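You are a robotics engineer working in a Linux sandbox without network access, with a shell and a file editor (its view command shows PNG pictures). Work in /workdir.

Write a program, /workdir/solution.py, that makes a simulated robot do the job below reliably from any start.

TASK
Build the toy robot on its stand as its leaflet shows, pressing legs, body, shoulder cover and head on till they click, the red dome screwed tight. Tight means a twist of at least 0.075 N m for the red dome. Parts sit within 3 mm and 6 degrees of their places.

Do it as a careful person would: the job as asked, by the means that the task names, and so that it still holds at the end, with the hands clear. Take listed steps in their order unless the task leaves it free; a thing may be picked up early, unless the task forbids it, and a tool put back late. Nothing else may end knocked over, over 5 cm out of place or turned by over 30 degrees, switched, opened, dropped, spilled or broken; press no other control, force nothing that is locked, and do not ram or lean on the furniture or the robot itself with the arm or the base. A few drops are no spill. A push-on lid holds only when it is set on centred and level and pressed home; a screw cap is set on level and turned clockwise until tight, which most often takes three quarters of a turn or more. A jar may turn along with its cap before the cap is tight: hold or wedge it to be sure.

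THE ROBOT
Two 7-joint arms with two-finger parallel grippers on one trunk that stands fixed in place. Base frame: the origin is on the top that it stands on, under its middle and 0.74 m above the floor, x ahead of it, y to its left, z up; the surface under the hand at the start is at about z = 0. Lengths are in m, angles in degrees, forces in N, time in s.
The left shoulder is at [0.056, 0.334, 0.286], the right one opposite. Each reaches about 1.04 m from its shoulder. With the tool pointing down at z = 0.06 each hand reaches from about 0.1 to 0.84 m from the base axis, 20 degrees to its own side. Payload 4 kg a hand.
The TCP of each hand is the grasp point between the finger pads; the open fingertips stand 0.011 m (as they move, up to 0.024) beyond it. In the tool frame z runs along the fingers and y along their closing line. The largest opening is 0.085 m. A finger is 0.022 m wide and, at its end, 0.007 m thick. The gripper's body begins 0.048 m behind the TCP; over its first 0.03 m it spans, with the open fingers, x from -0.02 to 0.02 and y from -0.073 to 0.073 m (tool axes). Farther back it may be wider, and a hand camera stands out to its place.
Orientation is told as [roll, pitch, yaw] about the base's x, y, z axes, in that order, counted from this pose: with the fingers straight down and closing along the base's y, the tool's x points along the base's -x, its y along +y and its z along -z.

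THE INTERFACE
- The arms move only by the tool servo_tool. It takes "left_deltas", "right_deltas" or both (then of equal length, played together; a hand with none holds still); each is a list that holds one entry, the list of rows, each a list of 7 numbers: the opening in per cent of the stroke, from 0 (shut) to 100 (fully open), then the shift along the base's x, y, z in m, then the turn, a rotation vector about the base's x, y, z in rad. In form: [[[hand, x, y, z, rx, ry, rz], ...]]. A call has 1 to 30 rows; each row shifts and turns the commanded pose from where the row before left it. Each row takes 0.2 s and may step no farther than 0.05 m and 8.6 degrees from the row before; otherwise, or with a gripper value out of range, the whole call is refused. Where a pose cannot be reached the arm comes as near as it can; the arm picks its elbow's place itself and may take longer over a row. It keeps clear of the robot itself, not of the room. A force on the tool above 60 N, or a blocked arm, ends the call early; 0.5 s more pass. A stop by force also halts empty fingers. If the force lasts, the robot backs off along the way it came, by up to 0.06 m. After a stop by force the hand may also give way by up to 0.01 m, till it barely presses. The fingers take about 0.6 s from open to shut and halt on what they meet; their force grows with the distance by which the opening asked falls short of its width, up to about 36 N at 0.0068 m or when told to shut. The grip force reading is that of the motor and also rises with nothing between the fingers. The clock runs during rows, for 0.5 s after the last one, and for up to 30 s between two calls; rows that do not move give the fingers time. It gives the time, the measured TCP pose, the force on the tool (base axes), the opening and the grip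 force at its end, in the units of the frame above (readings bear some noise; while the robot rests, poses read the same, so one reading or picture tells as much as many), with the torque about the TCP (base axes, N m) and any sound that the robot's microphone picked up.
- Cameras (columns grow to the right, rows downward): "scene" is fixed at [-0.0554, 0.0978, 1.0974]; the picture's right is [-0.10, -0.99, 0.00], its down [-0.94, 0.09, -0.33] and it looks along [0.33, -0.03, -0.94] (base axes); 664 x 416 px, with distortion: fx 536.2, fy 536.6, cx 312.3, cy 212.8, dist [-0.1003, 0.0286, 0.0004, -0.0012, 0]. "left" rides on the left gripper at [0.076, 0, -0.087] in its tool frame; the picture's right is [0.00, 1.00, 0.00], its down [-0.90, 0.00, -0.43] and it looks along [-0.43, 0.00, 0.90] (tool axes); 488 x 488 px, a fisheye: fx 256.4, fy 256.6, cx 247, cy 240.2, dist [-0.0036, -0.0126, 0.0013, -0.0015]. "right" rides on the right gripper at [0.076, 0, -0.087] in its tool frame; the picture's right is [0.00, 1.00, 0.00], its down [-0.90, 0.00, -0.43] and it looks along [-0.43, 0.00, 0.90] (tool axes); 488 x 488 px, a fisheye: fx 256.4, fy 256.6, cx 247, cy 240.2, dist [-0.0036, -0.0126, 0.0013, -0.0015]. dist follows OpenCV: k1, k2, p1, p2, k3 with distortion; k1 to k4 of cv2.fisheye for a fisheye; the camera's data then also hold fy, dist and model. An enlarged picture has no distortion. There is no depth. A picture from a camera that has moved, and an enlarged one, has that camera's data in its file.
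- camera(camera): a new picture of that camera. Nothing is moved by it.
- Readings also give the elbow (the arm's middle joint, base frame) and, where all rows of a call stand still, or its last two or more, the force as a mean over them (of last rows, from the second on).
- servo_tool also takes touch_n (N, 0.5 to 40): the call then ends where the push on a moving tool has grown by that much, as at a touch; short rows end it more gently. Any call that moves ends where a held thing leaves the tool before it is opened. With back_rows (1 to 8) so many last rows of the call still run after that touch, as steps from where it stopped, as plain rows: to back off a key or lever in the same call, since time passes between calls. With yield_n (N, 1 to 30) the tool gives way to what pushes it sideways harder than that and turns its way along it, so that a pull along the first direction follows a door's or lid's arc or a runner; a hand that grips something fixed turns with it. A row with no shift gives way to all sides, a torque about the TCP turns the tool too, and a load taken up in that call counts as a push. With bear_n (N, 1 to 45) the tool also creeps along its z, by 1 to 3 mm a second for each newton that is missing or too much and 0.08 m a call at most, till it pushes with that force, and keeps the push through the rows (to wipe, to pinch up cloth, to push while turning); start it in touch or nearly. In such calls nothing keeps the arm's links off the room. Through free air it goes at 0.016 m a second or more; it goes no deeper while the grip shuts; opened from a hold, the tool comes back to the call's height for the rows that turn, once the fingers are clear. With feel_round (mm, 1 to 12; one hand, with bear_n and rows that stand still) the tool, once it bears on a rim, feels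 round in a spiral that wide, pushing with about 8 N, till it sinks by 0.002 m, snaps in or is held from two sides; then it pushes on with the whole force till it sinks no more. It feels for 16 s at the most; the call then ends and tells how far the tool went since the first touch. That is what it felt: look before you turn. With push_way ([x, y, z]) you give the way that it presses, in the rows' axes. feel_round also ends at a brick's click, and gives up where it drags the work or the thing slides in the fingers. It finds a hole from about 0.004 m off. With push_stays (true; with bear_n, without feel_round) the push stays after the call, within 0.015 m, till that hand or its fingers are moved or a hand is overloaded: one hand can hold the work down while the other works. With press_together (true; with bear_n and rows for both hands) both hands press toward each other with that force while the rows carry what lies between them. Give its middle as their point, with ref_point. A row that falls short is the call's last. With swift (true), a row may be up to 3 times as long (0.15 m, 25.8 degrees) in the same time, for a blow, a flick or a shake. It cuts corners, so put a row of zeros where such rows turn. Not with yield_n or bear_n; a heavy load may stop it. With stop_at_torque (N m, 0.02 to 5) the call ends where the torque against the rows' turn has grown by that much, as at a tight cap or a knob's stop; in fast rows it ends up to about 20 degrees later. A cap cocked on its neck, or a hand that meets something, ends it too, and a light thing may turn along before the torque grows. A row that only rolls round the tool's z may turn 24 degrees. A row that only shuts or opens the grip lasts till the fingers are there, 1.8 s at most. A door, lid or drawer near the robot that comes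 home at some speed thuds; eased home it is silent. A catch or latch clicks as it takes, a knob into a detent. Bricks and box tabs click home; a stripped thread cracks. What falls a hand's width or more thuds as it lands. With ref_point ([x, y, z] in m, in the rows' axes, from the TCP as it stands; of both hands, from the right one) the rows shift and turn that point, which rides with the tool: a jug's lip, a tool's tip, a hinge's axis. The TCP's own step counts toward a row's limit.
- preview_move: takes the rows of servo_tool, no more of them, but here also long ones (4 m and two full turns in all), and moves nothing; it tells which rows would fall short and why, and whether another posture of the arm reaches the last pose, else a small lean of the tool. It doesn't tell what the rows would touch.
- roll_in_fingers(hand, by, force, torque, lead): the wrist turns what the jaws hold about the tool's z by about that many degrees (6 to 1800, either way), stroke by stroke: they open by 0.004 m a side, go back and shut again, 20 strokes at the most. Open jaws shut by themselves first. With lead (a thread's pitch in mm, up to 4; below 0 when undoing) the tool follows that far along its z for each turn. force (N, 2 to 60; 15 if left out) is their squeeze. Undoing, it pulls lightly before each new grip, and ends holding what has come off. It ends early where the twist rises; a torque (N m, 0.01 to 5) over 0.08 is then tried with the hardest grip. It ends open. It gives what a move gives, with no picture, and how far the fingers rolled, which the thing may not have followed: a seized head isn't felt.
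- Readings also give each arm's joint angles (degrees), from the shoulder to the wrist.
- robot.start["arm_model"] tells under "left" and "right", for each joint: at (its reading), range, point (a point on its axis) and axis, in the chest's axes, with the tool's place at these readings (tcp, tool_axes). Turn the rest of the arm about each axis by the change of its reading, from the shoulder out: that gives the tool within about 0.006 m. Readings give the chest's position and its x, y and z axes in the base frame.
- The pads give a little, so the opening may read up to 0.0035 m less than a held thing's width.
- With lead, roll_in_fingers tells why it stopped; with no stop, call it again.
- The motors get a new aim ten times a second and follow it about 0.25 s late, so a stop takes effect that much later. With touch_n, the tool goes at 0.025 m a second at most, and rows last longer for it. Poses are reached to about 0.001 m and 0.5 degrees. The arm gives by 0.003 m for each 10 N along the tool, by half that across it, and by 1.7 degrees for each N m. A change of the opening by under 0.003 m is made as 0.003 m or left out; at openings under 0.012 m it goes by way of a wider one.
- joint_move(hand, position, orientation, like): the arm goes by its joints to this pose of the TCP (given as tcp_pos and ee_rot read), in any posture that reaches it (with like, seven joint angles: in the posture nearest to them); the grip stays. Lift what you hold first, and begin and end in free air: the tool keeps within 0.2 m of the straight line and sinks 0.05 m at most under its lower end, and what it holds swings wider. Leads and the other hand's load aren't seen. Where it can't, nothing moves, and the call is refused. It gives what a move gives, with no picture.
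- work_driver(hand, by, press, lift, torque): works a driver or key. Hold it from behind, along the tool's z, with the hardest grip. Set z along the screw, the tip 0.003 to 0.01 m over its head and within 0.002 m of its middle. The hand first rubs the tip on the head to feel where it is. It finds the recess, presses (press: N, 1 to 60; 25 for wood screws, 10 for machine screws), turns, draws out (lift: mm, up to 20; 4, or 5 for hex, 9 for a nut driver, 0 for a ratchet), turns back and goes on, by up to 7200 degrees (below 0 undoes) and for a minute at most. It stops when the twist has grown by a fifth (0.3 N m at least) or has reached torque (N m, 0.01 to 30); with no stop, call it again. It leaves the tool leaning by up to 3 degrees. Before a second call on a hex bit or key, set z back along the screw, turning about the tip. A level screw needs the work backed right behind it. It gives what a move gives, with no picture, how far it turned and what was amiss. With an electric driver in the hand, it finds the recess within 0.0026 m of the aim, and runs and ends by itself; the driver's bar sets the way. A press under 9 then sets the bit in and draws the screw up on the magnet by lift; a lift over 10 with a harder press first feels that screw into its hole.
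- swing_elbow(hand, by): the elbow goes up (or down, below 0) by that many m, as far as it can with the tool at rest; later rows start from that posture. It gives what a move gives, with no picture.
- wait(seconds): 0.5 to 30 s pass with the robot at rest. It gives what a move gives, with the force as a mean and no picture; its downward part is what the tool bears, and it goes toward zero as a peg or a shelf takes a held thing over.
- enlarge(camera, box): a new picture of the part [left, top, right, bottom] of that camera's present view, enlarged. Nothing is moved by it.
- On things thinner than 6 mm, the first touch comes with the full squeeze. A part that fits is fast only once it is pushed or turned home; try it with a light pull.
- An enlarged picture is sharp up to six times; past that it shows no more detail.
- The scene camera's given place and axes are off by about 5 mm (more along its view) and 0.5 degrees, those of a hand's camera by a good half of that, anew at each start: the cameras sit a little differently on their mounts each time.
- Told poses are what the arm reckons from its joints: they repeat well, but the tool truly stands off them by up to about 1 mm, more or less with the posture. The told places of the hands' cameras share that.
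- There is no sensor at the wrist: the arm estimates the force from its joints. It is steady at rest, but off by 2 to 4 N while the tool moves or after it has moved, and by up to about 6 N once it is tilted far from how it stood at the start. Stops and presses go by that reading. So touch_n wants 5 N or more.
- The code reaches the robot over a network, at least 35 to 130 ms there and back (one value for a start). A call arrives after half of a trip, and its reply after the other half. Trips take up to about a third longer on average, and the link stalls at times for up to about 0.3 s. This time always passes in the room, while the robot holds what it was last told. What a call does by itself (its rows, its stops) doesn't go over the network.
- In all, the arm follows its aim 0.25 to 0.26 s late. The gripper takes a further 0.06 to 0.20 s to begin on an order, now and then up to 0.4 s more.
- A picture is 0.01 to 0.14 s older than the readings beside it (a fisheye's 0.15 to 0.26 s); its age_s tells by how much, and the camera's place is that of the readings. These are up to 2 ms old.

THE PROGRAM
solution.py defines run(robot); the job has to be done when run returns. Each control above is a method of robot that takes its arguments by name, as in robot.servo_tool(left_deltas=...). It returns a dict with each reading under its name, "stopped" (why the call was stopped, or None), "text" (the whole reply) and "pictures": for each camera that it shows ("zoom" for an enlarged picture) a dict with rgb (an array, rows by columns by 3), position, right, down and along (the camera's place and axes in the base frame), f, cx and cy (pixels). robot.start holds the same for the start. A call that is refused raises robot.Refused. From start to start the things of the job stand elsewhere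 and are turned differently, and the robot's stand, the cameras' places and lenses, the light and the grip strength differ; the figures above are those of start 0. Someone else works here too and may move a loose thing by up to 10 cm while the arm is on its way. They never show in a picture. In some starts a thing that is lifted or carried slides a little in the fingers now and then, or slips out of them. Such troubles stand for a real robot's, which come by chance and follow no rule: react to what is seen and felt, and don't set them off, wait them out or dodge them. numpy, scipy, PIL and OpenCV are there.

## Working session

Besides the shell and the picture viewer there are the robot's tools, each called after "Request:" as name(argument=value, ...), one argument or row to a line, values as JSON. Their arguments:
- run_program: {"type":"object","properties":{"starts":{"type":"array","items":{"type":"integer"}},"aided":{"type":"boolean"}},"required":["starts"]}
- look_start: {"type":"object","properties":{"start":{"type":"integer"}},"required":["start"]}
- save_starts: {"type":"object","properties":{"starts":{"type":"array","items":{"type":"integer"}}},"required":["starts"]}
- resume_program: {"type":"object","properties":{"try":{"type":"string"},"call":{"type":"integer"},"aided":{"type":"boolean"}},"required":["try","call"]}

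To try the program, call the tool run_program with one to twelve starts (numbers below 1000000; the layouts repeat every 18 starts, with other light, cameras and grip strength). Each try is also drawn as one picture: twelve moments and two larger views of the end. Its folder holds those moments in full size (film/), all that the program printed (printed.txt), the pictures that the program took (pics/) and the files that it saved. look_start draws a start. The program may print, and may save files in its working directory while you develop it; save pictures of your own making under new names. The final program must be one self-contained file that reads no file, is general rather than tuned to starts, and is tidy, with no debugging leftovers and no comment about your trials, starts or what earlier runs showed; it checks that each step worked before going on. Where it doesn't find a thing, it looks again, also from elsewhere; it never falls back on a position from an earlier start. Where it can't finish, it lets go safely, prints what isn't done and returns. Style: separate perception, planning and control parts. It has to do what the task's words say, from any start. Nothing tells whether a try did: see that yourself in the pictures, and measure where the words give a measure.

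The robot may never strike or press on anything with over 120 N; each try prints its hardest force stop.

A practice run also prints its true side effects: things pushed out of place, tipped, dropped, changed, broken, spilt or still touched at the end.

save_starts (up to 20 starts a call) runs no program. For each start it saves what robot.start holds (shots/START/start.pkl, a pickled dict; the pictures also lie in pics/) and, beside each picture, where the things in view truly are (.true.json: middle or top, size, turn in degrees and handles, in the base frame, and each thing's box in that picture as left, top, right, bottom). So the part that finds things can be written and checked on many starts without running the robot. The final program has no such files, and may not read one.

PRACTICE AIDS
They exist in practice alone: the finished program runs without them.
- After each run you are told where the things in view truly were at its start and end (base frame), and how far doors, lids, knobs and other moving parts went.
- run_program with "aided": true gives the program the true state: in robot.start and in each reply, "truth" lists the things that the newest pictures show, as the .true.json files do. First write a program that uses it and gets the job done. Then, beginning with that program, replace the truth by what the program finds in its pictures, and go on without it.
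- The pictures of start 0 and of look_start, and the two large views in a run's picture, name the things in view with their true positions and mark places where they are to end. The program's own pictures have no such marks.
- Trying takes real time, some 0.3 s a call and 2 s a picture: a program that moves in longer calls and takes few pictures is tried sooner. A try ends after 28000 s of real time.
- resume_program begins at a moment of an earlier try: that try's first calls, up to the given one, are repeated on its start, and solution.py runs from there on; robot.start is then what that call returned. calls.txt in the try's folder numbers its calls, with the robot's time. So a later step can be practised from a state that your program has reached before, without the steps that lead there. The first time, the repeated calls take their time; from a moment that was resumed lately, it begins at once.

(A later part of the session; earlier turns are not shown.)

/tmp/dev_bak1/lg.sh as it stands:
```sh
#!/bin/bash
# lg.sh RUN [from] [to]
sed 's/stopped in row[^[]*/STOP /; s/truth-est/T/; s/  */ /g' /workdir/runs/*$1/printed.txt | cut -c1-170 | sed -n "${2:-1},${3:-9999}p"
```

```bash
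cd /workdir/dev; cat b_models.py; cat x_hooks.py; sed -n '/^class Router/,$p' d_kinematics.py
```

```text
def holder(x, y, size, top, hole=None, circular=False):
    """A wooden holder on a board, with the hole in its top."""
    pieces = [block(around(x, size[0]), around(y, size[1]), (9, top), WOOD, 0.3)]
    return pieces + ([mark(EZ, around(x, hole[0]), around(y, hole[1]), (top, top), circular=circular)] if hole else [])


SIDES = (-1, 1)
SHAPES = {
    'stand': Shape(block(150, 110, (0, 18), DARK), *[mark(EZ, around(s * 25, 33.2), 57.2, (18, 18)) for s in SIDES],
                   mark(-EY, 80, (-55, -55), (3, 15), YELLOW), step=3.0),
    'foot': Shape(block(32, 56, (0, 9), RED, 0.8), block(32, (-8, 26), (9, 24), RED),
                  block(30, (-26, -9), (6, 15), RED, 2.5), mark(EZ, 13.2, around(8, 13.2), (24, 24))),
    'leg': Shape(block(21, 21, (11, 51), GREY, 1.5), block(12, 12, (0, 11), GREY, 1.0), post(10, (51, 62), GREY, 0.8),
                 *[block(22, 22, around(z, 2), DARK, 0.3) for z in (26, 31, 36)], turns=4),
    'hip': Shape(block(78, 34, (0, 18), RED, 0.8), block(30, 16, (18, 28), RED, 0.8),
                 *[mark(-EZ, around(s * 25, 11), 11, (0, 0), circular=True) for s in SIDES], turns=2),
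    'body': Shape(block(70, 50, (0, 62), BLUE, 0.3), block(12, (-17.6, -10.4), (62, 70), BLUE, 0.8),
                  *[block((s * 35, s * 53), 22, (30, 50), BLUE) for s in SIDES],
                  *[block((s * 22.5, s * 25.5), (-31, -25), (10, 38), BLUE, 0.3) for s in SIDES],
                  *[block((s * 18.5, s * 22.5), (-31, -29), (10, 38), BLUE, 0.3) for s in SIDES],
                  block(51, (-31, -25), (7, 10), BLUE, 0.3),
                  *[mark(EZ, around(s * 45.2, 8.8), 9.2, (50, 50)) for s in SIDES],
                  *[mark(EZ, around(s * 17.5, 15), around(7, 15), (62, 62), circular=True) for s in SIDES],
                  mark(-EZ, 31, 17, (0, 0)), step=2.5),
    'battery': Shape(post(14, (0, 36), GREEN), post(14, (36, 48.5), ANY), post(5.5, (48.5, 50), ANY), step=1.5,
                     turns=0),
    'panel': Shape(block(44, (-3, 0), (0, 50), YELLOW, 0.8), block(28, (-18, -3), (29, 49), DARK, 1.0),
                   *[mark(-EY, around(x, 8.2), (-3, -3), around(17, 8.2), ANY, True) for x in (-10.6, 0, 10.6)],
                   mark(-EY, 17.6, (-18, -18), around(38.7, 17.6), ANY, True)),
    'cover': Shape(block(70, 50, (0, 20), BLUE, 0.3), block(14, 14, (20, 42), GREY, 0.8),
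                   mark(-EY, 40, (-25, -25), (5, 15), YELLOW), step=2.5),
    'arm': Shape(block(16, 16, (18, 72), GREY, 1.5), block((-10, 24), 21, (72, 90), RED, 2.5),
                 block(around(17, 8), 8, (58, 72), RED, 0.8), block(12, 24, (13.5, 18), RED, 1.0),
                 *[block(12, (s * 7.5, s * 12), (0, 13.5), RED, 1.0) for s in SIDES],
                 *[block(17, 17, around(z, 1.6), DARK, 0.3) for z in (41, 46)]),
    'collar': Shape(post(36, (0, 10), YELLOW, 0.2), mark(EZ, 21, 21, (10, 10), circular=True),
                    mark(-EZ, 21, 21, (0, 0), circular=True), turns=0, reversible=True),
    'head': Shape(block(56, 42, (0, 40), GREY, 0.8), post(5, (40, 48.5), ANY, 0.8),
                  *[mark(EZ, around(s * 21.7, 6), 6, (40, 40), circular=True) for s in SIDES],
                  *[mark(-EY, around(s * 12, 12), (-21, -21), around(24.7, 12), YELLOW, True) for s in SIDES],
                  mark(-EY, 28, (-21, -21), (6.3, 13.4)), step=2.5),
    'dome': Shape(post(22, (0, 12.5), RED, 0.5), post(20.6, (2, 24.4), RED, 10.0), step=1.5, turns=0),
    'antenna': Shape(post(8, (12, 42), YELLOW), post(5, (0, 12), YELLOW), post(12, (42, 52), YELLOW, 3.5), step=1.5,
                     turns=0),
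    'board': Shape(block(230, 260, (0, 9), WOOD, 0.3), step=4.0, turns=2),
    'slot board': Shape(block(230, 260, (0, 9), WOOD, 0.3), *holder(-75, 70, (18, 60), 26.5, (3.8, 45.4)),
                        *[p for y in (-100, -40) for p in holder(10, y, (28, 28), 23, (13.2, 13.2))],
                        *[p for y in (55, 105) for p in holder(-5, y, (26, 26), 26, (15.2, 15.2), True)], step=4.0),
    'post board': Shape(block(230, 260, (0, 9), WOOD, 0.3), *holder(85, 70, (18, 18), 23), *holder(50, 0, (18, 18), 23),
                        *[p for x in (0, 80) for p in holder(x, -81.4, (21.6, 16), 89.4, (9, 9))], step=4.0),
    'leaflet': Shape(block(418, (0, 4), (0, 296), GREY, 0.3),
                     *[mark(-EY, around(x, 79), (0, 0), (6.3, 92)) for x in range(-160, 161, 80)], step=8.0),
}
# Things that stand level on the table: their pose when unturned, their usual turn and how far that may be off.
FURNISHINGS = {'board': (pose(), 0, 10), 'post board': None, 'slot board': None, 'stand': (pose(), 0, 180),
               'toy': (pose(), 0, 180), 'leaflet': (pose(turn(EX, -30.0), (0, 0, 0.007)), -90, 8)}
COUNTS = {'body': 1, 'cover': 1, 'hip': 1, 'foot': 2, 'panel': 1, 'collar': 1, 'antenna': 2, 'head': 1, 'arm': 2,
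          'dome': 1, 'battery': 2, 'leg': 2}


class Joint(NamedTuple):
    """Where parts of a kind sit on their host, how deep they enter it, how far they may slide home by themselves,
    and which later part keeps them from coming off."""
    host: str
    places: list
    entry: float
    drop: float = 0.0
    clicks: bool = False
    peg: tuple = (0.0, 0.0, 0.0)
    keeper: str = None

    @property
    def mouth(self):
        return self.peg + self.entry * EZ


def at(x, y, z, degrees=0.0):
    return pose(turn(EZ, degrees), MM * np.array([x, y, z]))


ARM_PEG = (17 * MM, 0.0, 58 * MM)
LEAFLET = {
    'foot': Joint('stand', [at(s * 25, 0, 12) for s in SIDES], 6 * MM, keeper='leg'),
    'leg': Joint('foot', [at(0, 8, 13)], 11 * MM, clicks=True),
    'hip': Joint('leg', [at(0, 0, 51)], 11 * MM, keeper='body'),
    'body': Joint('hip', [at(0, 0, 18)], 10 * MM, clicks=True),
    'battery': Joint('body', [at(s * 17.5, 7, 26) for s in SIDES], 36 * MM, 7 * MM, keeper='cover'),
    'panel': Joint('body', [at(0, -25.5, 10)], 28 * MM, 20 * MM, keeper='cover'),
    'cover': Joint('body', [at(0, 0, 62)], 8 * MM, clicks=True),
    'arm': Joint('body', [at(-62.2, 0, -22), at(62.2, 0, -22, 180.0)], 14 * MM, peg=ARM_PEG),
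    'collar': Joint('cover', [at(0, 0, 20)], 22 * MM, 14 * MM, keeper='head'),
    'head': Joint('cover', [at(0, 0, 30)], 12 * MM, clicks=True),
    'dome': Joint('head', [at(0, 0, 40)], 8.5 * MM, keeper='dome'),
    'antenna': Joint('head', [at(s * 21.7, 0, 28) for s in SIDES], 12 * MM),
}
HOLDERS = {
    'arm': Joint('post board', [at(x, -81.4 - s * 17, 17.4, s * 90.0) for x in (0, 80) for s in SIDES], 14 * MM,
                 peg=ARM_PEG),
    'panel': Joint('slot board', [at(-75 + s * 1.5, 70, 10, -s * 90.0) for s in SIDES], 16.5 * MM, 8 * MM),
}


# ---- development only
import pickle, time, os, traceback
np.set_printoptions(precision=2, suppress=True, linewidth=200)
cv2.setNumThreads(1)
DEV = dict(calls=0, n=0, t=0.0, truth=[])
LOG = open('log.txt', 'w')
def note(*a): print(f"[{DEV['calls']} {DEV['t']:.0f}s]", *a, flush=True, file=LOG)
_print = print
def print(*a, **k):
    _print(*a, **k)
    if 'file' not in k: note(*a)
_call = Hand.call
def counted(self, control, **a):
    def spy(**a):
        r = control(**a); DEV['calls'] += 1; DEV['t'] = r.get('t', DEV['t'])
        if r.get('truth'): DEV['truth'] = r['truth']
        if r.get('heard'): note('SOUND', r.get('heard'))
        if r.get('stopped') and ('touch_n' not in a or 'as much as was asked' not in r['stopped']): note('STOPPED', r['stopped'], r[self.side + '_width'])
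        return r
    return _call(self, spy, **a)
Hand.call = counted
def raw(v): return dict(rgb=cv2.imencode('.png', v.rgb)[1], told=v.told, f=v.f, centre=v.centre, offset=v.mount.offset, cast=v.mount.cast, sag=v.sag, hand=(v.hand.frames, v.hand.halves))
def snap(tag, views, things, others=()):
    DEV['n'] += 1
    pickle.dump(dict(views=[raw(v) for v in views], things=[(t.kind, t.pose) for t in things], others=[(t.kind, t.pose) for t in others], truth=DEV['truth']), open(f"v{DEV['n']:03d}_{tag}.pkl", 'wb'))
    return DEV['n']
def delta(a, b, axes=np.eye(3)):
    s = step_between(a.pose, b.pose, a.middle); return f'{s[:3] @ axes * 1000} {np.degrees(s[3:] @ axes)} share {b.share:.2f}'
def offtruth(t):
    c = [x for x in DEV['truth'] if t.kind in x['name']]
    if not c: return ''
    x = min(c, key=lambda x: np.linalg.norm(t.middle - x['centre'])); return f" truth-est {(np.array(x['centre']) - t.middle) * 1000} tilt {x['tilt']} yaw {x['yaw']}"
def hook(what, s, *a):
    b = s.bench
    if what == 'survey':
        note('survey', snap('survey', a[0] + a[1], b.things), ' '.join(f'{t.kind[:4]}:{t.share * 100:.0f}' for t in b.things), *[np.r_[h.mount.offset[:3, 3] * 1000, np.degrees(rotvec(h.mount.offset[:3, :3]))] for h in s.crew.hands.values()])
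    elif what == 'leaflet':
        note('leaflet', snap('leaflet', a[0], b.of_kind('leaflet')), [(t.pose[:3, 3].round(3), t.share) for t in b.of_kind('leaflet')])
    elif what == 'step':
        note('=====', a[0], f'cpu {time.process_time():.0f}')
        pickle.dump(dict(things=[(t.kind, t.pose, t.share) for t in b.things], cloths=(b.clutter.frames, b.clutter.halves), low=b.low, high=b.high, active=s.crew.active, n=DEV['n'], calls=DEV['calls'], doubtful=s.doubtful,
                         fitted={k: [b.things.index(t) for t in v] for k, v in s.fitted.items()}, hands={k: (h.mount.offset, h.mount.cast, h.opening, h.lens) for k, h in s.crew.hands.items()}), open(f"state_{DEV['calls']}.pkl", 'wb'))
    elif what in ('examine', 'take', 'host', 'seated', 'search', 'again'):
        part, found, views = a[:3]
        extra = f" {a[3].arm.side} tilt {slant(-(a[3].pose @ a[3].hold)[:3, 2]):.0f} w {a[4] * 1000:.0f}" if what == 'take' else ''
        note(what, part.kind, snap(what, views, [found], b.others(part)), len(views), delta(part, found) + offtruth(found) + extra)
    elif what == 'hold':
        hand, found, view = a
        note(what, found.kind, snap(what, [view], [found], b.others(hand.load)), delta(hand.load, found, hand.tool[:3, :3]) + offtruth(found))
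    elif what == 'end':
        if not DEV['truth']: return
        h = s.crew.hands['left']; seen = list(DEV['truth']); h.call(h.robot.camera, camera='scene')
        seen = DEV['truth'] + [x for x in seen if not any(x['name'] == y['name'] and np.linalg.norm(np.subtract(x['centre'], y['centre'])) < 0.01 for y in DEV['truth'])]
        st = [x for x in seen if 'stand' in x['name']]
        if not st: return
        S = pose(turn(EZ, st[0]['yaw']), np.r_[st[0]['centre'][:2], 0]); nom = {'stand': [S]}; out = []
        for k, j in LEAFLET.items():
            nom[k] = [T @ p for T in nom[j.host] for p in j.places]
            if k == 'hip': nom[k] = [pose(S[:3, :3], np.mean([T[:3, 3] for T in nom[k]], 0))]
            for x in seen:
                if k in x['name']:
                    e = min(((np.array(x['centre']) - carry(T, [SHAPES[k].middle])[0]) @ S[:3, :3] * 1000 for T in nom[k]), key=np.linalg.norm)
                    out.append(f"{k}({e[0]:.0f},{e[1]:.0f},{e[2]:.0f} t{x['tilt']}" + (f" y{(x['yaw'] - st[0]['yaw'] + 45) % 90 - 45:.0f})" if SHAPES[k].turns else ')'))
        print('END', f'cpu {time.process_time():.0f}', *out)
    elif what == 'placing':
        note(what, 'table' if a[1].seat is None else a[1].seat.joint.host, a[1].pose[:3, 3] * 1000, f'drop {a[1].drop * 1000:.0f} tilt {slant(-a[0].tool[:3, 2]):.0f}')
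_init = Builder.__init__
def resumed(self, robot):
    if not RESUME: return _init(self, robot)
    s = pickle.load(open(RESUME, 'rb'))
    robot.start.setdefault('arm_model', pickle.load(open('/workdir/shots/0/start.pkl', 'rb'))['arm_model'])
    robot.start['pictures'] = {k: v[3] for k, v in s['hands'].items()}
    _init(self, robot); b = self.bench
    b.things = [Thing(*x) for x in s['things']]; b.clutter = Boxes(*s['cloths']); b.low, b.high = s['low'], s['high']
    self.crew.active, DEV['n'], DEV['calls'] = s['active'], s['n'], s['calls']
    self.doubtful = s.get('doubtful', True)
    self.fitted = {k: [b.things[i] for i in v] for k, v in s['fitted'].items()}
    for k, h in self.crew.hands.items(): h.mount.offset, h.mount.cast, h.opening = s['hands'][k][:3]; h.mount.doubt = 0.0005
Builder.__init__ = resumed
class Router:
    """Finds ways in joint space on which the arm, the hand and its load keep clear."""

    def __init__(self, chain, obstacles, hand, ends, seed=0):
        self.chain, self.obstacles, self.hand = chain, obstacles, hand
        self.ends, self.end_gaps = np.array(ends), chain.room(np.array(ends), obstacles, hand)
        self.random = np.random.default_rng(seed)

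    def clear(self, q):
        """Two and a half centimetres are kept, less only close to an end of the way that has less."""
        away = np.linalg.norm(q[:, None] - self.ends, axis=-1)
        wanted = np.minimum((np.minimum(self.end_gaps, 0.015) - 0.003 + 0.04 * away).min(1), 0.025)
        return self.chain.room(q, self.obstacles, self.hand) > wanted

    def passable(self, a, b):
        q = np.linspace(a, b, int(np.linalg.norm(b - a) / 0.04) + 3)
        return self.clear(q[::5]).all() and self.clear(q).all()

    def raised(self, q):
        """Postures near q with the tool higher up."""
        tool, found = self.chain.forward(q[None])[2][0], []
        for way in (EZ, unit(EZ - 0.5 * EX), unit(EZ - tool[:3, 2])):
            steps = [q]
            for height in np.arange(0.03, 0.25, 0.03):
                step = self.chain.follow(steps[-1], [shifted(tool, way * height)])
                if step is None:
                    break
                steps.append(step[-1])
            found += steps[2::3]
        return [v for v in found if self.passable(q, v)][:5]

    def route(self, roundabout=False):
        """The postures to pass, from after the first end to the last; None if no way is found."""
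        start, goal = self.ends
        if not roundabout and self.passable(start, goal):
            return [goal]
        firsts, lasts = [[]] + [[v] for v in self.raised(start)], [[]] + [[v] for v in self.raised(goal)]
        ways = sorted(([start] + a + b + [goal] for a in firsts for b in lasts if a or b), key=self.length)
        for way in [] if roundabout else ways:
            if all(self.passable(a, b) for a, b in zip(way[:3], way[1:])):
                return way[1:]
        return self.search([[start] + a for a in firsts], [[goal] + b for b in lasts], roundabout)

    @staticmethod
    def length(way):
        return np.abs(np.diff(way, axis=0)).max(1).sum() + 0.3 * len(way)

    def waypoints(self, count=150):
        """Easy postures with the tool high over the table and pointing nearly down."""
        places = self.chain.forward(self.ends)[2][:, :3, 3]
        low, high = (0.15, places[:, 1].min() - 0.1, 0.2), (0.45, places[:, 1].max() + 0.1, 0.45)
        R = turn(EZ, self.random.uniform(0, 360, count)) @ rot(self.random.normal(size=(count, 3)) * 0.25) @ TOOL_DOWN
        _, q, awkward = self.chain.postures(pose(R, self.random.uniform(low, high, (count, 3))), 10.0)
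        q = q[awkward < 0.6]
        return q[self.clear(q)]

    def search(self, from_start, from_goal, roundabout):
        """Grows a tree of ways from each end through easy postures until the two meet."""
        for q in sorted(self.waypoints(), key=lambda q: self.length([self.ends[0], q, self.ends[1]]))[:60]:
            links = []
            for tree in (from_start, from_goal):
                nearest = sorted(tree, key=lambda way: np.linalg.norm(way[-1] - q))[:3]
                links.append(next((way + [q] for way in nearest if self.passable(way[-1], q)), None))
                tree += links[-1:] if links[-1] else []
            if all(links):
                way = links[0] + links[1][-2::-1]
                return (way if roundabout else self.shorten(way))[1:]
        return None

    def shorten(self, way):
        k = 1
        while k < len(way) - 1:
            if self.passable(way[k - 1], way[k + 1]):
                del way[k]
            else:
                k += 1
        return way

    def pieces(self, a, b):
        """Splits a move by the joints so that the tool stays near the straight line of each piece."""
        places = self.chain.forward(np.linspace(a, b, 21))[2][:, :3, 3]
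        stray = np.linalg.norm(places - np.linspace(places[0], places[-1], 21), axis=1).max()
        if stray < 0.12 and places[:, 2].min() > places[[0, -1], 2].min() - 0.03:
            return [b]
        return self.pieces(a, (a + b) / 2) + self.pieces((a + b) / 2, b)
```

```bash
cd /workdir/dev; cat c_fit.py; cat t_hold5.py; cat sm.sh seg.sh lg.sh dv.py ed.py
```

```text
# ======================================================================================================================
# Perception: pictures, and the fitting of shapes to their edges
# ======================================================================================================================

class Mount:
    """Where a hand camera truly sits, in the frame of its told place, and the colour cast of its pictures."""

    def __init__(self):
        self.offset, self.doubt, self.cast = np.eye(4), 0.004, np.ones(3, np.float32)


class View:
    """An enlarged picture of a hand camera with the hand that hides a part of it."""

    def __init__(self, picture, mount, hand):
        self.rgb, self.mount, self.hand = np.ascontiguousarray(picture['rgb']), mount, hand
        axes = np.array([picture['right'], picture['down'], picture['along']]).T
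        self.told = pose(Rotation.from_matrix(axes).as_matrix(), picture['position'])
        self.f, self.centre = picture['f'], np.array([picture['cx'], picture['cy']])
        self.size = np.array(self.rgb.shape[1::-1])
        self.sag, self.cache = np.eye(4), {}

    @property
    def camera(self):
        return self.told @ self.mount.offset @ self.sag

    @property
    def eye(self):
        return self.camera[:3, 3]

    def project(self, points):
        """The pixels and depths of points."""
        camera = self.camera
        local = (points - camera[:3, 3]) @ camera[:3, :3]
        depth = np.maximum(local[..., 2], 1e-4)
        return self.centre + self.f * local[..., :2] / depth[..., None], depth

    def rays(self, pixels):
        local = np.concatenate([(pixels - self.centre) / self.f, np.ones(pixels.shape[:-1] + (1,))], -1)
        return local @ self.camera[:3, :3].T

    def contains(self, pixels, border=2):
        return ((pixels > border) & (pixels < self.size - 1 - border)).all(-1)

    def blocked(self, points, blockers):
        """Which points the hand or other boxes hide."""
        return Boxes.join([self.hand, blockers.grown(-0.6 * MM)]).hide(points, self.eye)

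    def tones(self, blur):
        if blur not in self.cache:
            self.cache[blur] = tones_of(self.rgb, blur)
        return self.cache[blur]

    def chart(self):
        return Chart(self)


def tones_of(rgb, blur):
    """Lightness and two colour differences on a scale that favours neither light nor shade."""
    level = np.log(cv2.GaussianBlur(rgb.astype(np.float32), (0, 0), blur) + 30)
    return cv2.transform(level, np.float32([[0.35, 0.45, 0.2], [0.7, -0.7, 0], [0.3, 0.3, -0.6]]))


def colour_cast(views):
    """The tint of the table top, which fills most of the views."""
    pixels = np.concatenate([view.rgb[::8, ::8].reshape(-1, 3) for view in views]).astype(np.float32) + 1
    tints = pixels / pixels.mean(1, keepdims=True)
    return np.median(tints[(np.abs(tints - 1).max(1) < 0.2) & (pixels.mean(1) > 90)], 0)


def stitch(pictures, corner, side):
    """Joins pictures that were taken from one place into one of a square window of the image plane."""
    f = np.mean([picture['f'] for picture in pictures])
    size, centre = (int(f * side),) * 2, -f * corner
    total, count = np.zeros(size + (3,), np.float32), np.full(size + (1,), 1e-6, np.float32)
    for picture in pictures:
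        scale = f / picture['f']
        warp = np.c_[scale * np.eye(2), centre - scale * np.array([picture['cx'], picture['cy']])]
        depth = cv2.distanceTransform(np.pad(np.ones(picture['rgb'].shape[:2], np.uint8), 1), cv2.DIST_L1, 3)
        weight = cv2.warpAffine(depth[1:-1, 1:-1], warp, size)[..., None]
        total += weight * cv2.warpAffine(picture['rgb'], warp, size, flags=cv2.INTER_CUBIC,
                                         borderMode=cv2.BORDER_REPLICATE)
        count += weight
    return dict(pictures[-1], rgb=(total / count + 0.5).astype(np.uint8), f=f, cx=centre[0], cy=centre[1])


def sample(image, pixels):
    """Bilinear samples of an image at pixels (n, m, 2)."""
    return cv2.remap(image, np.ascontiguousarray(pixels, np.float32), None, cv2.INTER_LINEAR,
                     borderMode=cv2.BORDER_REPLICATE)


class Outline:
    """The edge points of a shape that a view shows when the shape has the pose T."""

    def __init__(self, shape, T, view, blockers):
        e = shape.edges
        index, local, out = shape.silhouette(carry(inverse(T), [view.eye])[0])
        points = carry(T, local)
        pixels, depth = view.project(points)
        ahead = view.project(points + 1e-4 * e['tangent'][index] @ T[:3, :3].T)[0] - pixels
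        length = np.linalg.norm(ahead, axis=1) * depth / view.f / 1e-4
        shown = view.contains(pixels) & (length > 0.25)
        if shown.any():
            shown[shown] = ~view.blocked(points[shown], blockers)
        self.view, self.index = view, index[shown]
        self.local, self.points = local[shown], points[shown]
        self.pixels, self.depth = pixels[shown], depth[shown]
        self.normals = unit(ahead[shown]) @ np.array([[0, 1], [-1, 0]])
        self.outward = np.sign((out[shown] @ T[:3, :3].T * self.pulls()).sum(1))
        self.vague = np.where(self.outward, 0.0, 0.6 * e['radius'][self.index])
        self.colours = e['colour'][self.index]
        self.weight = np.minimum(length[shown], 1)

    def __len__(self):
        return len(self.index)

    def steps(self, reach):
        """The strength of steps in tone across each edge point, out to so many pixels, and where they lie."""
        blur = 0.8 if reach < 9 else 1.6
        offsets = np.arange(-int(reach / blur) - 2, int(reach / blur) + 3) * blur
        across = self.pixels[:, None] + offsets[:, None] * self.normals[:, None]
        along = 1.8 * blur * self.normals[:, None, ::-1] * (1, -1)
        before, level, after = (sample(self.view.tones(blur), across + k * along) for k in (-1, 0, 1))
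        level = (before + level + after) / 3
        strength = np.linalg.norm(level[:, 2:] - level[:, :-2], axis=2)
        return np.maximum(strength - 0.5 * np.linalg.norm(after - before, axis=2)[:, 1:-1], 0), offsets[1:-1]

    def match(self, spread):
        """For each edge point the distance to the likeliest edge within about the spread (m), and its quality."""
        scale = self.view.f / np.median(self.depth)
        sigma = np.maximum(np.hypot(spread, self.vague) * scale, 0.9)[:, None]
        strength, offsets = self.steps(min(2.5 * sigma.max(), 45))
        left, middle, right = strength[:, :-2], strength[:, 1:-1], strength[:, 2:]
        peak = (middle > left) & (middle >= right)
        places = offsets[1:-1] + (offsets[1] - offsets[0]) * np.where(
            peak, 0.5 * (right - left) / np.maximum(2 * middle - left - right, 1e-9), 0)
        quality = np.maximum(middle - 0.012, 0)
        quality = peak * quality / (quality + 0.04) * np.exp(-0.5 * (places / sigma) ** 2)
        if spread > 0.0008:
            quality *= 0.3 + 0.7 * self.coloured(places - (0.0015 * scale * self.outward)[:, None])
        rows, best = np.arange(len(self)), quality.argmax(1)
        return places[rows, best] * self.depth / self.view.f, quality[rows, best]

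    def coloured(self, offsets):
        """How well the picture has the edge's own colour so many pixels across it; this tells it from a shadow's."""
        view, pixels = self.view, self.pixels[:, None] + offsets[..., None] * self.normals[:, None]
        return view.chart.read(BEARINGS + self.colours[:, None], view.chart.cells((pixels - view.centre) / view.f))

    def pulls(self):
        """How far each edge point moves across its edge (m at its depth) for a shift of it in the base frame."""
        lean = (self.normals * (self.pixels - self.view.centre)).sum(1) / self.view.f
        return np.c_[self.normals, -lean] @ self.view.camera[:3, :3].T

    def equations(self, spread, centre):
        """Weighted rows for a shift and a turn about the centre, with what they should add up to."""
        miss, quality = self.match(spread)
        noise = np.sqrt((0.35 * spread) ** 2 + (0.5 * self.depth / self.view.f) ** 2 + self.vague ** 2 + 1e-4 ** 2)
        weight = np.sqrt(0.3 * quality * self.weight) / noise
        pulls = self.pulls()
        return np.c_[pulls, np.cross(self.points - centre, pulls)] * weight[:, None], miss * weight, weight


def nudged(T, step, centre):
    R = rot(step[3:])
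    return pose(R, centre + step[:3] - R @ centre) @ T


def step_between(T, goal, centre):
    """The shift and the turn about the centre that take the pose T to the goal."""
    move = goal @ inverse(T)
    return np.r_[carry(move, [centre])[0] - centre, rotvec(move[:3, :3])]


def belief(shift, degrees, axes=None):
    """The information of a pose known to so many metres and degrees along the axes."""
    axes = np.eye(3) if axes is None else axes
    information = np.zeros((6, 6))
    information[:3, :3] = axes / np.square(np.ones(3) * shift) @ axes.T
    information[3:, 3:] = axes / np.square(np.radians(np.ones(3) * degrees)) @ axes.T
    return information


def fit(shape, T, views, blockers, spread=0.003, prior=None):
    """Draws the pose T onto the edges in the views; gives the pose and the information that they hold on it."""
    start, prior = T, belief(0.01, 15.0) if prior is None else prior
    information = np.zeros((6, 6))
    for spread in np.geomspace(spread, 0.00035, 6 + int(spread / 0.0008)):
        centre = carry(T, [shape.middle])[0]
        information, pull = np.zeros((6, 6)), prior @ step_between(T, start, centre)
        for outline in (Outline(shape, T, view, blockers) for view in views):
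            if len(outline) > 3:
                rows, misses, _ = outline.equations(spread, centre)
                information += rows.T @ rows
                pull += rows.T @ misses
        T = nudged(T, np.linalg.solve(information + prior, pull), centre)
    return T, information
exec(open('/workdir/dev/t_hold.py').read().split("if __na"+"me__")[0])
L=[]
def note(*a): L.append(a)
def tl(t,truth):
    c=[x for x in truth if t.kind in x['name']]
    return abs((min(c,key=lambda x:np.linalg.norm(np.array(x['centre'])-t.middle))['tilt']-slant(t.pose[:3,2])+90)%180-90) if c else np.nan
if __name__=='__main__':
  rows=[]; t00=time.time()
  for run in sys.argv[1:]:
    for ns in series(rundir(run)):
        hold=None; out=[]; flag=False
        for n in ns[:4]:
            (v,),(t,),others,truth=snapshot(run,n); tool=tool_of(v)
            if hold is None:
                if run>='031': t0=snapshot(run,n-1)[1][0]; t=refit(t0,[v],others,held_belief(tool,t0.middle-v.eye,0.03),0.0012)
                hold=inverse(t.pose)@tool; e0=terr(t,truth)@tool[:3,:3]; im=Imprint(t,v,others); out.append(f'[{len(im.points[0])}]'); continue
            t=Thing(t.kind,tool@inverse(hold)); axes=tool[:3,:3]; L.clear()
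            f=Thing(t.kind,im.follow(t.pose,tool,v)); hold=inverse(f.pose)@tool
            e=terr(f,truth)@axes-e0; s=step_between(t.pose,f.pose,t.middle); r=np.degrees(s[3:]@axes[:,1]); d=s[:3]@axes*1000
            sc,k=L[0][1:]; bad=np.linalg.norm(e[[0,2]])>2.9 or tl(f,truth)>1.9
            out.append(f'{n}:{sc[:4].max():.2f}'+(f'>{sc[4:].max():.2f}' if len(sc)>4 else '')+f' k{k} ({d[0]:.0f},{d[2]:.0f},r{r:.0f})'+(f' BAD{e.round(0)} t{tl(f,truth):.0f}' if bad else '')+' |'); flag|=bad or k>3 or sc[k]<0.6
            rows.append((sc[k],len(sc)>4,bad))
        if flag: print(run[-6:],t.kind,*out[:5],flush=True)
  print(len(rows),np.mean(rows,0),time.time()-t00)
#!/bin/bash
# sm.sh RUN : one line per handling
./lg.sh $1 | python3 -c "
import sys,re
out=''
for l in sys.stdin:
    m=re.match(r'\[(\d+) (\d+)s\] (.*)',l.strip())
    if not m: continue
    c,t,r=m.groups(); w=r.split(); sh=re.search(r'share (\S+)',r); sh=sh.group(1)[1:] if sh else ''
    if w[0]=='=====': out+=f'\n{c} {w[1]}:'
    elif w[0] in('examine','search','take','seated'): out+=' '+dict(examine='ex',search='SEARCH',take='tk',seated='ok')[w[0]]+sh
    elif w[0]=='hold':
        v=[float(x) for x in re.findall(r'-?\d+\.\d*',r)[:6]]
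        if max(map(abs,v[:3]))>1.5 or max(map(abs,v[3:]))>3 or float('0'+sh)<0.35: out+=f' H({v[0]:.0f},{v[1]:.0f},{v[2]:.0f},r{v[4]:.0f}){sh}'
    elif w[0]=='placing': out+=' >'+w[1]
    elif w[0]=='probe': out+='.'
    elif w[0] in('shoved','host') and w[-1] in ('moved',): out+='|'
    elif w[0]=='shoved': out+=' SHOVE'
    elif w[0]=='press': out+='p'
    elif w[0] in('SOUND',): out+=' '+w[1]
    elif w[0] in('STOPPED','Setback:','REFUSED','POSTURE','Given'): out+=' !'+(r[:60] if w[0] in('STOPPED','Setback:') else w[0])
print(out)"
seg () 
{ 
    ./lg.sh $1 | awk -v a=$2 -v b=$3 '{n=substr($1,2)+0; if(n>=a&&n<=b)print}' | cut -c1-150
}
seg "$@"
#!/bin/bash
# lg.sh RUN [from] [to]
d=$(ls -d /workdir/runs/*$1); f=$d/log.txt; [ -f $f ] || f=$d/printed.txt
sed 's/stopped in row [0-9]* ([a-z]* hand)://; s/truth-est/T/; s/  */ /g; s/\[ /[/g' $f | cut -c1-170 | sed -n "${2:-1},${3:-9999}p"
import os; os.environ['OMP_NUM_THREADS']=os.environ['OPENBLAS_NUM_THREADS']='1'
exec(open('/workdir/dev/devfit.py').read()); cv2.setNumThreads(1)
import glob
S0=pickle.load(open('/workdir/shots/0/start.pkl','rb'))
chains={s:Chain(S0['arm_model'][s],S0['chest position']) for s in ('left','right')}; arms=[Arm(s,chains) for s in chains]
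def rundir(r): return sorted(glob.glob(f'/workdir/runs/*{r}'))[-1]
def state(r,n=None):
    fs=sorted(glob.glob(rundir(r)+'/state_*.pkl'),key=lambda f:int(f.split('_')[-1][:-4])); s=pickle.load(open(fs[n] if n is not None and n<20 else fs[-1] if n is None else rundir(r)+f'/state_{n}.pkl','rb'))
    b=Bench(); b.things=[Thing(*x) for x in s['things']]; b.clutter=Boxes(*s['cloths']); b.low,b.high=s['low'],s['high']
    return b,{k:[b.things[i] for i in v] for k,v in s['fitted'].items()},s
def snapshot(r,n):
    d=pickle.load(open(glob.glob(rundir(r)+f'/v{n:03d}_*.pkl')[0],'rb')); vs=[]; ms={}
    for o in d['views']:
        m=ms.setdefault(o['offset'].tobytes(),Mount()); m.offset,m.cast,m.doubt=o['offset'],o['cast'],0.0005
        v=View(dict(rgb=cv2.imdecode(o['rgb'],1),right=o['told'][:3,0],down=o['told'][:3,1],along=o['told'][:3,2],position=o['told'][:3,3],f=o['f'],cx=o['centre'][0],cy=o['centre'][1]),m,Boxes(*o['hand'])); v.sag=o['sag']; vs.append(v)
    return vs,[Thing(*x) for x in d['things']],[Thing(*x) for x in d['others']],d['truth']
def showsnaps(r,ns,cols=4,size=400,overlay=True):
    ims=[]
    for n in ns:
        vs,ts,os_,_=snapshot(r,n)
        for v in vs: ims.append(label(cv2.resize(draw(v,[(t.shape,t.pose) for t in ts]*overlay,boxes_of(os_)),(size,size),interpolation=cv2.INTER_AREA),f'{n} {ts[0].kind if ts else ""}'))
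    grid(ims,cols)
if __name__=='__main__' and len(sys.argv)>2 and sys.argv[0].endswith('dv.py'):
    showsnaps(sys.argv[1],[int(x) for x in sys.argv[2].split(',')],*[int(x) for x in sys.argv[3:]])
def sub(f,*pairs):
    f='/workdir/dev/'+f; s=open(f).read()
    for a,b in zip(pairs[::2],pairs[1::2]):
        assert s.count(a)==1,(f,a,s.count(a)); s=s.replace(a,b)
    open(f,'w').write(s)
def between(f,a,b,new):
    f='/workdir/dev/'+f; s=open(f).read(); i=s.index(a); j=s.index(b,i) if b else len(s); open(f,'w').write(s[:i]+new+s[j:])
```

```bash
cd /workdir/dev; ./seg.sh 031_start3 465 560; grep -h "press" /workdir/runs/*031*/log.txt | cut -c1-120 | head -40
```

```text
[470 666s] seated hip 49 3 [-0.35 -0.12 0.22] [-0.35 -0.1 0.1 ] share 0.69 T [-1.16 -0.56 -0.89] tilt 0 yaw -19.0
[470 666s] ===== body cpu 67
[478 680s] examine body 50 2 [-0.26 -0.18 -0.59] [0.23 -0.16 -0.03] share 0.65 T [-0.98 -0.84 0.28] tilt 90 yaw 41.0
[491 703s] take body 51 3 [-1.28 -0.68 0.65] [-0.12 0.18 0.15] share 0.72 T [0.3 -0.16 -0.37] tilt 90 yaw 41.0 left tilt 48 w 20
[496 709s] gripped 0.02 0.02 [-0.16 -0.64 0.11] [0.09 -0.03 0.05]
[498 710s] hold body 52 [0.09 0.35 0.04] [0.05 0.02 0.3 ] share 0.73 T [0.47 -0.5 -0.42] tilt 90 yaw 41.0
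[503 721s] placing hip [234.14 554.65 94.89] drop 0 tilt 90
[505 722s] hold body 53 [-1.36 -0.15 -0.49] [-0.13 -2.86 -0.65] share 0.76 T [0.06 -3.33 0.07] tilt 0 yaw -22.0
[513 729s] host hip 54 2 [-1.3 1.77 -0.81] [0.51 0.33 -0.25] share 0.67 T [0.14 -2.33 -0.07] tilt 0 yaw -19.0
[516 732s] hold body 55 [-0.07 0.03 -0.01] [-0.21 -0.09 -0.11] share 0.75 T [0.64 -2.98 0.01] tilt 0 yaw -19.0
[516 732s] host hip 56 3 [-0.04 -0.11 -0.07] [0.31 -0.11 -0.01] share 0.63 T [0.18 -2.23 -0. ] tilt 0 yaw -19.0
[520 737s] probe [-0. -0.] [-0.2 0.5 8.29] entry 10.0 shown 0.68
[526 741s] backed off 25.422367631636256 96.95300529036241
[529 743s] hold body 57 [-0.19 -0.01 -0.05] [0.11 -0.01 -0.06] share 0.76 T [0.54 -2.72 -0.71] tilt 0 yaw -19.0
[533 749s] probe [0.2 -0.4] [0.3 -0.3 1.79] entry 10.0 shown 0.68
[534 752s] SOUND snap
[534 752s] press 30.0 None [-0.1 0.6 -1.81] [-0.1 1.9 29.2]
[546 763s] seated body 58 3 [0.93 -1.41 -2.84] [3.79 -2.41 -0.22] share 0.03 T [179.2 117.13 -90.16] tilt 180 yaw -164.0
[546 763s] ===== battery cpu 74
[557 783s] examine battery 59 2 [-0.56 0.03 0.33] [0.85 0.24 -92.1 ] share 0.62 T [-0.44 -0.95 -0.85] tilt 0 yaw -10.0
[335 546s] press 30.0 None [ 0.88  0.47 -0.33] [ 3.3 -3.7 30. ]
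[408 661s] press 30.0 None [-0.02  0.75 -1.46] [-0.7  0.8 29.7]
[587 927s] press 30.0 None [-0.18  2.85 -4.85] [-3.   4.8 24.7]
[842 1331s] press 30.0 None [ 1.47  1.14 -1.5 ] [-6.9 -3.  28.6]
[1308 1990s] press 14.0 None [ 1.99  0.84 -3.32] [ 4.  -3.3 14.4]
[1440 2225s] press 14.0 None [0.52 0.11 0.71] [ 0.9 -0.6 15.3]
[1548 2425s] press 14.0 None [0.11 0.64 1.69] [-3.7 -4.1 10.9]
[1671 2632s] press 30.0 None [-0.04 -0.07 -0.45] [-2.1 -2.5 30.2]
[324 495s] press 30.0 None [ 0.13  0.66 -0.43] [-2.6 -0.5 29.8]
[386 594s] press 30.0 None [ 0.75  1.06 -1.66] [-2.3 -2.9 29.5]
[647 973s] press 30.0 None [ 1.35  1.35 -0.92] [-4.  -5.1 29.2]
[1054 1649s] press 30.0 None [ 0.53  0.84 -2.68] [-6.5 -3.1 29.6]
[1160 1830s] press 14.0 None [1.09 0.11 1.17] [ 1.4 -2.1 13.4]
[1378 2126s] press 14.0 None [ 1.73 -0.12  2.15] [-0.8 -0.8 13. ]
[1560 2418s] press 30.0 None [ 0.34  1.6  -0.43] [-4.2 -4.  29.3]
[338 494s] press 30.0 None [-0.01  0.3  -0.6 ] [ 3.   1.  30.6]
[400 575s] press 30.0 None [ 0.42  0.67 -0.43] [ 2.8  1.2 28.7]
[534 752s] press 30.0 None [-0.1   0.6  -1.81] [-0.1  1.9 29.2]
[252 377s] press 14.0 None [0.53 0.01 1.07] [-0.1 -1.1 12.6]
[353 509s] press 30.0 None [ 0.83  0.13 -0.63] [ 0.   0.  29.5]
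[428 612s] press 30.0 None [ 0.77 -0.36 -0.81] [-3.6 -2.2 29.1]
[779 1102s] press 30.0 None [0.84 0.46 0.22] [-0.1 -1.8 28.9]
[1221 1576s] press 30.0 None [ 0.85 -1.29 -0.31] [-3.3 -1.9 28.6]
[1560 2118s] press 14.0 None [-0.07  0.22  0.06] [-2.3 -2.  14.2]
[1770 2461s] press 30.0 None [0.8  0.89 0.19] [-3.7 -2.4 29.4]
[303 467s] press 30.0 None [ 1.12  0.5  -0.51] [ 0.2 -1.1 29.4]
[366 559s] press 30.0 None [ 0.93 -0.15 -0.39] [ 1.6 -1.8 28.4]
[491 712s] press 30.0 None [-0.04  1.52 -0.95] [-2.3 -5.5 30.4]
[769 1103s] press 14.0 None [-0.28 -3.96 14.68] [ 0.9 -3.7 13.9]
[334 517s] press 30.0 None [-0.12 -0.38 -0.76] [-1.3  3.7 29.8]
[921 1118s] press 30.0 None [ 0.15  1.1  -0.91] [-2.4 -3.5 30.7]
[1090 1352s] press 30.0 None [ 0.85 -2.06  0.32] [-2.5  4.8 29.9]
[1384 1802s] press 30.0 None [ 0.08 -0.56 -0.45] [-0.8  5.  28.1]
```

```bash
cd /workdir/dev; cat e_grasps.py; sed -n 1,140p d_kinematics.py
```

```text
# ======================================================================================================================
# Planning: grasps, and the places where a part can be taken or left with them
# ======================================================================================================================

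PLAY = 0.008
HALF_TURN = pose(turn(EZ, np.array([0.0, 180.0])))


class Grasps:
    """The ways to hold a shape: tool poses in its frame, in groups of one orientation, and how poor each hold is."""

    def __init__(self, shape):
        rows, eye = [], np.eye(3)
        spans = {0: (181, 0, 1), 4: (181, 0, 90)}.get(shape.turns, (360, 360, 360))
        ways = [(axis, degrees) for axis, span in enumerate(spans) for degrees in np.arange(0.0, span, 15)]
        for group, (axis, degrees) in enumerate(ways):
            z = turn(eye[axis], degrees) @ eye[axis - 1]
            holds = self.holds(shape, axis, np.array([np.cross(eye[axis], z), eye[axis], z]).T)
            rows += [(group, *hold) for hold in self.thinned(shape, holds)]
        self.groups, self.tools, self.widths, self.centres, self.spreads, self.flaws = map(np.array, zip(*rows))

    @staticmethod
    def thinned(shape, holds):
        """The best of the holds that are not too near each other and in which only the pads touch the shape."""
        clear = np.zeros(len(holds), bool)
        tools, widths = np.array([hold[0] for hold in holds]), np.array([hold[1] for hold in holds])
        for width in np.unique(widths):
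            hand = Boxes.join([finger_boxes(width + 0.004), PALM])
            clear[widths == width] = hand.at(tools[widths == width]).gap(shape.boxes, 0.002) > 0.0009
        kept, pitch = [], np.array([2.0, 1.0, 1.0]) * max(shape.size / 30, 1.9 * MM)
        for k in np.argsort([hold[-1] for hold in holds]):
            if clear[k]:
                kept.append(holds[k])
                clear &= (np.abs((tools[:, :3, 3] - tools[k, :3, 3]) @ tools[k, :3, :3]) > pitch).any(1)
        return kept

    @staticmethod
    def faces(shape, axis, points):
        """How far the shape reaches to either side along an axis, on the lines through the points."""
        sides = np.full((2,) + points.shape[:-1], -1.0)
        for piece in (piece for piece in shape.pieces if piece.face is None):
            offset = np.abs(points - piece.centre) * (1 - np.eye(3)[axis])
            reach = np.where((offset <= piece.half).all(-1), piece.half[axis], -1.0)
            if piece.circular and axis < 2:
                reach = reach * np.sqrt(np.maximum(1 - (offset[..., 1 - axis] / piece.half[0]) ** 2, 0.3))
            if piece.bevel > 3 * MM:
                beyond = np.maximum(points[..., 2] - piece.centre[2] - piece.half[2] + piece.bevel, 0)
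                reach = reach - piece.bevel + np.sqrt(np.maximum(piece.bevel ** 2 - beyond ** 2, 0))
            sides = np.maximum(sides, [reach - piece.centre[axis], reach + piece.centre[axis]])
        return sides

    def holds(self, shape, axis, R):
        """Rows of: the tool's pose, the width, the middle and spread of the faces that the pads press, and the flaw."""
        outline, middle = shape.hull @ R, (shape.weight @ R)[0]
        count = int(np.abs(outline[:, 0] - middle).max() / (3 * MM)) + 2
        xs = middle + MM * np.arange(-3 * count - 13, 3 * count + 14)
        zs = np.arange(outline[:, 2].min() - 36 * MM, min(outline[:, 2].max(), outline[:, 2].min() + 0.05) + 0.008, MM)
        grid = np.stack(np.meshgrid(xs, zs, indexing='ij'), -1)
        windows = np.lib.stride_tricks.sliding_window_view
        sides = windows(self.faces(shape, axis, grid @ R[:, ::2].T), (27, 40), (1, 2))[:, ::3, ::2]
        tips = grid[13:-13:3, 37:-2:2]
        reach = sides.max((3, 4))
        pressed = (sides[..., 4:-4, 12:-4] > np.maximum(reach, -0.5)[..., None, None] - 0.6 * MM).all(0)
        offsets = MM * np.stack(np.meshgrid(np.arange(-9, 10), np.arange(-25, -1), indexing='ij'), -1).reshape(-1, 2)
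        rows = []
        for i, j in zip(*np.nonzero((pressed.sum((2, 3)) > 14) & (reach.sum(0) < STROKE - PLAY - MM))):
            patch = offsets[pressed[i, j].ravel()]
            (across, back), width = patch.mean(0), round(reach[:, i, j].sum(), 4)
            narrow, broad = np.sqrt(np.abs(np.linalg.eigvalsh(np.cov(patch.T))))
            tip = R @ (tips[i, j, 0], (reach[1, i, j] - reach[0, i, j]) / 2, tips[i, j, 1])
            centre, spread = tip + R @ (across, 0, back), np.hypot(narrow, broad) + MM
            flaw = (0.008 / spread + 0.001 / (narrow + MM) + np.linalg.norm(centre - shape.weight) / 0.04
                    + (across / 0.006) ** 2 + (min(back + 0.014, 0) / 0.008) ** 2 + 3 * max(0.0055 + back, 0) / 0.003)
            rows.append((pose(R, tip - R[:, 2] * tip_reach(width)), width, centre, spread, flaw))
        return [row for row in rows if row[-1] < 7.0]


grasps_of = functools.cache(Grasps)


# ======================================================================================================================
# Planning: the robot's own shape, its postures and its ways
# ======================================================================================================================

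STROKE, ARM_GAP = 0.085, 0.025
PAD_HALF_WIDTH, PAD_LENGTH = 0.011, 0.0375
CAMERA_PLACE = np.array([0.076, 0.0, -0.087])
CAMERA_AXES = unit([[0, 1, 0], [-0.903, 0, -0.43], [-0.43, 0, 0.903]]).T
TABLE = Boxes.spanning((-0.5, 1.0, -1.5, 1.5, -0.2, 0.0))
WALL_AND_SHELF = Boxes.spanning((0.68, 1.0, -1.5, 1.5, 0.0, 1.2), (0.41, 1.0, -1.5, 1.5, 0.725, 1.2))
SIDE_WALL = Boxes.spanning((-1.0, 1.0, -1.5, -0.67, 0.0, 1.2))
MAST = Boxes.spanning((-0.08, 0.09, -0.065, 0.065, 0.0, 0.14), (-0.5, 0.03, -0.09, 0.09, 0.0, 0.3),
                      (-0.5, -0.03, -0.14, 0.14, 0.0, 1.0))


def tip_reach(width):
    """How far the fingertips stand beyond the TCP at this opening."""
    return np.sqrt(0.0575 ** 2 - (width / 2 - 0.0057) ** 2) - 0.0331


def finger_boxes(width):
    """Pads, finger backs and links at this opening, in the tool frame."""
    def link(a, b, half_x, side):
        a, b = np.array([0, side * a[0], a[1]]), np.array([0, side * b[0], b[1]])
        return Boxes([pose(align(EZ, b - a), (a + b) / 2)], [(half_x, 0.0065, np.linalg.norm(b - a) / 2 + 0.006)])

    y, tip = width / 2, tip_reach(width)
    swing = np.radians(np.interp(width, (0.0, 0.025, STROKE), (38.0, 23.0, -12.0)))
    driver = (0.0306 + 0.0325 * np.cos(swing), -0.0845 + 0.0325 * np.sin(swing))
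    groups = [Boxes.spanning(*[(-0.011, 0.011, s * y, s * (y + 0.007), tip - PAD_LENGTH, tip) for s in (-1, 1)])]
    for s in (-1, 1):
        groups += [Boxes.spanning((-0.011, 0.011, s * (y + 0.006), s * (y + 0.013), tip - 0.040, tip - 0.0055),
                                  (-0.015, 0.015, s * (y + 0.002), s * (y + 0.030), tip - 0.054, tip - 0.038)),
                   link((0.0132, -0.0775), (y + 0.0075, tip - 0.0445), 0.0195, s),
                   link(driver, (y + 0.0255, tip - 0.051), 0.014, s)]
    return Boxes.join(groups)


PALM = Boxes.join([
    Boxes.spanning((-0.016, 0.016, -0.026, 0.026, -0.065, -0.048), (-0.02, 0.02, -0.043, 0.043, -0.10, -0.062),
                   (-0.038, 0.038, -0.021, 0.021, -0.25, -0.097), (-0.021, 0.021, -0.038, 0.038, -0.25, -0.097),
                   (-0.032, 0.032, -0.032, 0.032, -0.25, -0.097), (-0.055, -0.03, -0.018, 0.018, -0.123, -0.081),
                   (0.03, 0.081, -0.046, 0.046, -0.167, -0.137)),
    Boxes([pose(turn(EY, -25.4), (0.081, 0, -0.0995)), pose(turn(EY, -25.4), (0.052, 0, -0.114))],
          [(0.015, 0.016, 0.014), (0.022, 0.012, 0.006)])])


def hand_boxes(*widths):
    """The whole hand with its fingers at each of these openings."""
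    return Boxes.join([finger_boxes(w) for w in widths] + [PALM])


def rod(a, b, radius):
    """An eight-sided rod from a to b."""
    frames = pose(align(EZ, b - a) @ turn(EZ, np.arange(0.0, 180, 45)), (a + b) / 2)
    return Boxes(frames, [(radius, 0.414 * radius, np.linalg.norm(b - a) / 2 + 0.85 * radius)] * 4)


class Chain:
    """The kinematics of one arm; joint angles are in radians."""

    SWIVELS = np.radians([0, -15, 15, -30, 30, -50, 50, -75, 75])
    LINKS = ((1, 3, 9, 0.052), (3, 5, 8, 0.047), (5, 6, 4, 0.043))

    def __init__(self, model, chest):
        T, points, axes = pose(p=chest), [], []
        for point, axis, reading in zip(np.array(model['point']), unit(model['axis']), model['at']):
            points.append(carry(T, [point])[0])
            axes.append(T[:3, :3] @ axis)
            T = T @ pose(turn(axis, -reading), point - turn(axis, -reading) @ point)
        self.points, self.axes = np.array(points), np.array(axes)
        self.tool = T @ pose(Rotation.from_matrix(np.array(model['tool_axes']).T).as_matrix(), model['tcp'])
        self.low, self.high = np.radians(model['range']).T
        self.low[3] = np.radians(20.0)
        self.signs = np.sign(self.axes[:, 1] + self.axes[:, 2])
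        self.shoulder = np.r_[self.points[0, :2], self.points[1, 2]]
        self.column = rod(self.shoulder * (1 - EZ), self.shoulder, 0.052)
        self.radii = np.concatenate([np.full(count, radius) for _, _, count, radius in self.LINKS])

    def forward(self, q):
        """The joints' points and axes and the tool's pose for postures (n, 7)."""
        R, p = np.tile(np.eye(3), (len(q), 1, 1)), np.zeros((len(q), 3))
        points, axes = np.empty((len(q), 7, 3)), np.empty((len(q), 7, 3))
        for k, (point, axis) in enumerate(zip(self.points, self.axes)):
            points[:, k], axes[:, k] = R @ point + p, R @ axis
            K = np.cross(np.eye(3), axis)
            R = R @ (np.eye(3) + np.sin(q[:, k, None, None]) * K + (1 - np.cos(q[:, k, None, None])) * (K @ K))
            p = points[:, k] - R @ point
        return points, axes, pose(R, p) @ self.tool

    def solve(self, goals, q, steps=4):
        """Moves the postures as little as it can onto the tool poses; also tells which got there."""
        q = q.copy()
        for step in range(steps + 1):
            points, axes, T = self.forward(q)
            E = goals[..., :3, :3] @ T[:, :3, :3].transpose(0, 2, 1)
            spin = np.stack([E[:, 2, 1] - E[:, 1, 2], E[:, 0, 2] - E[:, 2, 0], E[:, 1, 0] - E[:, 0, 1]], 1) / 2
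            error = np.c_[goals[..., :3, 3] - T[:, :3, 3], 0.3 * spin]
            if step < steps:
                J = np.concatenate([np.cross(axes, T[:, None, :3, 3] - points), 0.3 * axes], 2)
                q += (J @ np.linalg.solve(J.transpose(0, 2, 1) @ J + 1e-5 * np.eye(6), error[..., None]))[..., 0]
        return q, (np.linalg.norm(error, axis=1) < 0.001) & (angle(E) < 5)

    def slack(self, q):
        """How far the postures are from the nearest joint limit, in degrees."""
        return np.degrees(np.minimum(q - self.low, self.high - q).min(-1))

    def postures(self, goals, slack=5.0):
        """Elbow-up postures for tool poses (n, 4, 4): the index of the pose, the posture and its awkwardness."""
        def euler(M):
            bend = np.arccos(np.clip(M[..., 2, 2], -1, 1))
            first, last = np.arctan2(M[..., 1, 2], M[..., 0, 2]), np.arctan2(M[..., 2, 1], -M[..., 2, 0])
            return np.stack([first, bend, last], -1), np.stack([first + np.pi, -bend, last + np.pi], -1)

        upper, lower = self.points[3, 2] - self.points[1, 2], self.points[5, 2] - self.points[3, 2]
        reach = goals[:, :3, 3] - goals[:, :3, 2] * (self.tool[2, 3] - self.points[5, 2]) - self.shoulder
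        span = np.maximum(np.linalg.norm(reach, axis=1), 1e-6)
        elbow = np.arccos(np.clip((span ** 2 - upper ** 2 - lower ** 2) / (2 * upper * lower), -1, 1))
        lift = np.arccos(np.clip((span ** 2 + upper ** 2 - lower ** 2) / (2 * upper * span), -1, 1))
        along = unit(reach)
        y = (rot(along[:, None] * self.SWIVELS[:, None]) @ unit(np.cross(EZ, along))[:, None, :, None])[..., 0]
        z = (rot(-y * lift[:, None, None]) @ along[:, None, :, None])[..., 0]
        R_upper = np.stack([np.cross(y, z), y, z], -1)
        R_lower = R_upper @ rot(EY * elbow[:, None])[:, None]
        R_wrist = np.swapaxes(R_lower, -1, -2) @ (goals[:, :3, :3] @ self.tool[:3, :3].T)[:, None]
        bend = np.broadcast_to(elbow[:, None, None], y.shape[:2] + (1,))
        q = np.stack([np.concatenate([euler(R_upper)[0], bend, wrist], -1) for wrist in euler(R_wrist)], 2)
        q = (q * self.signs + np.pi) % (2 * np.pi) - np.pi
        index, swivel, branch = np.nonzero(self.slack(q) > slack)
        q, reached = self.solve(goals[index], q[index, swivel, branch], 3)
        keep = reached & (self.slack(q) > slack)
        awkward = (np.abs(self.SWIVELS[swivel]) + 0.06 * np.maximum(20 - self.slack(q), 0)
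                   + ramp(np.degrees(q[:, 5]), 20, 0) + 0.5 * np.maximum(np.abs(q[:, 4]) - 1.5, 0))
        return index[keep], q[keep], awkward[keep]

    def follow(self, q, goals):
        """The postures along a row of near tool poses, or None where a joint would run out."""
        way = [q]
```

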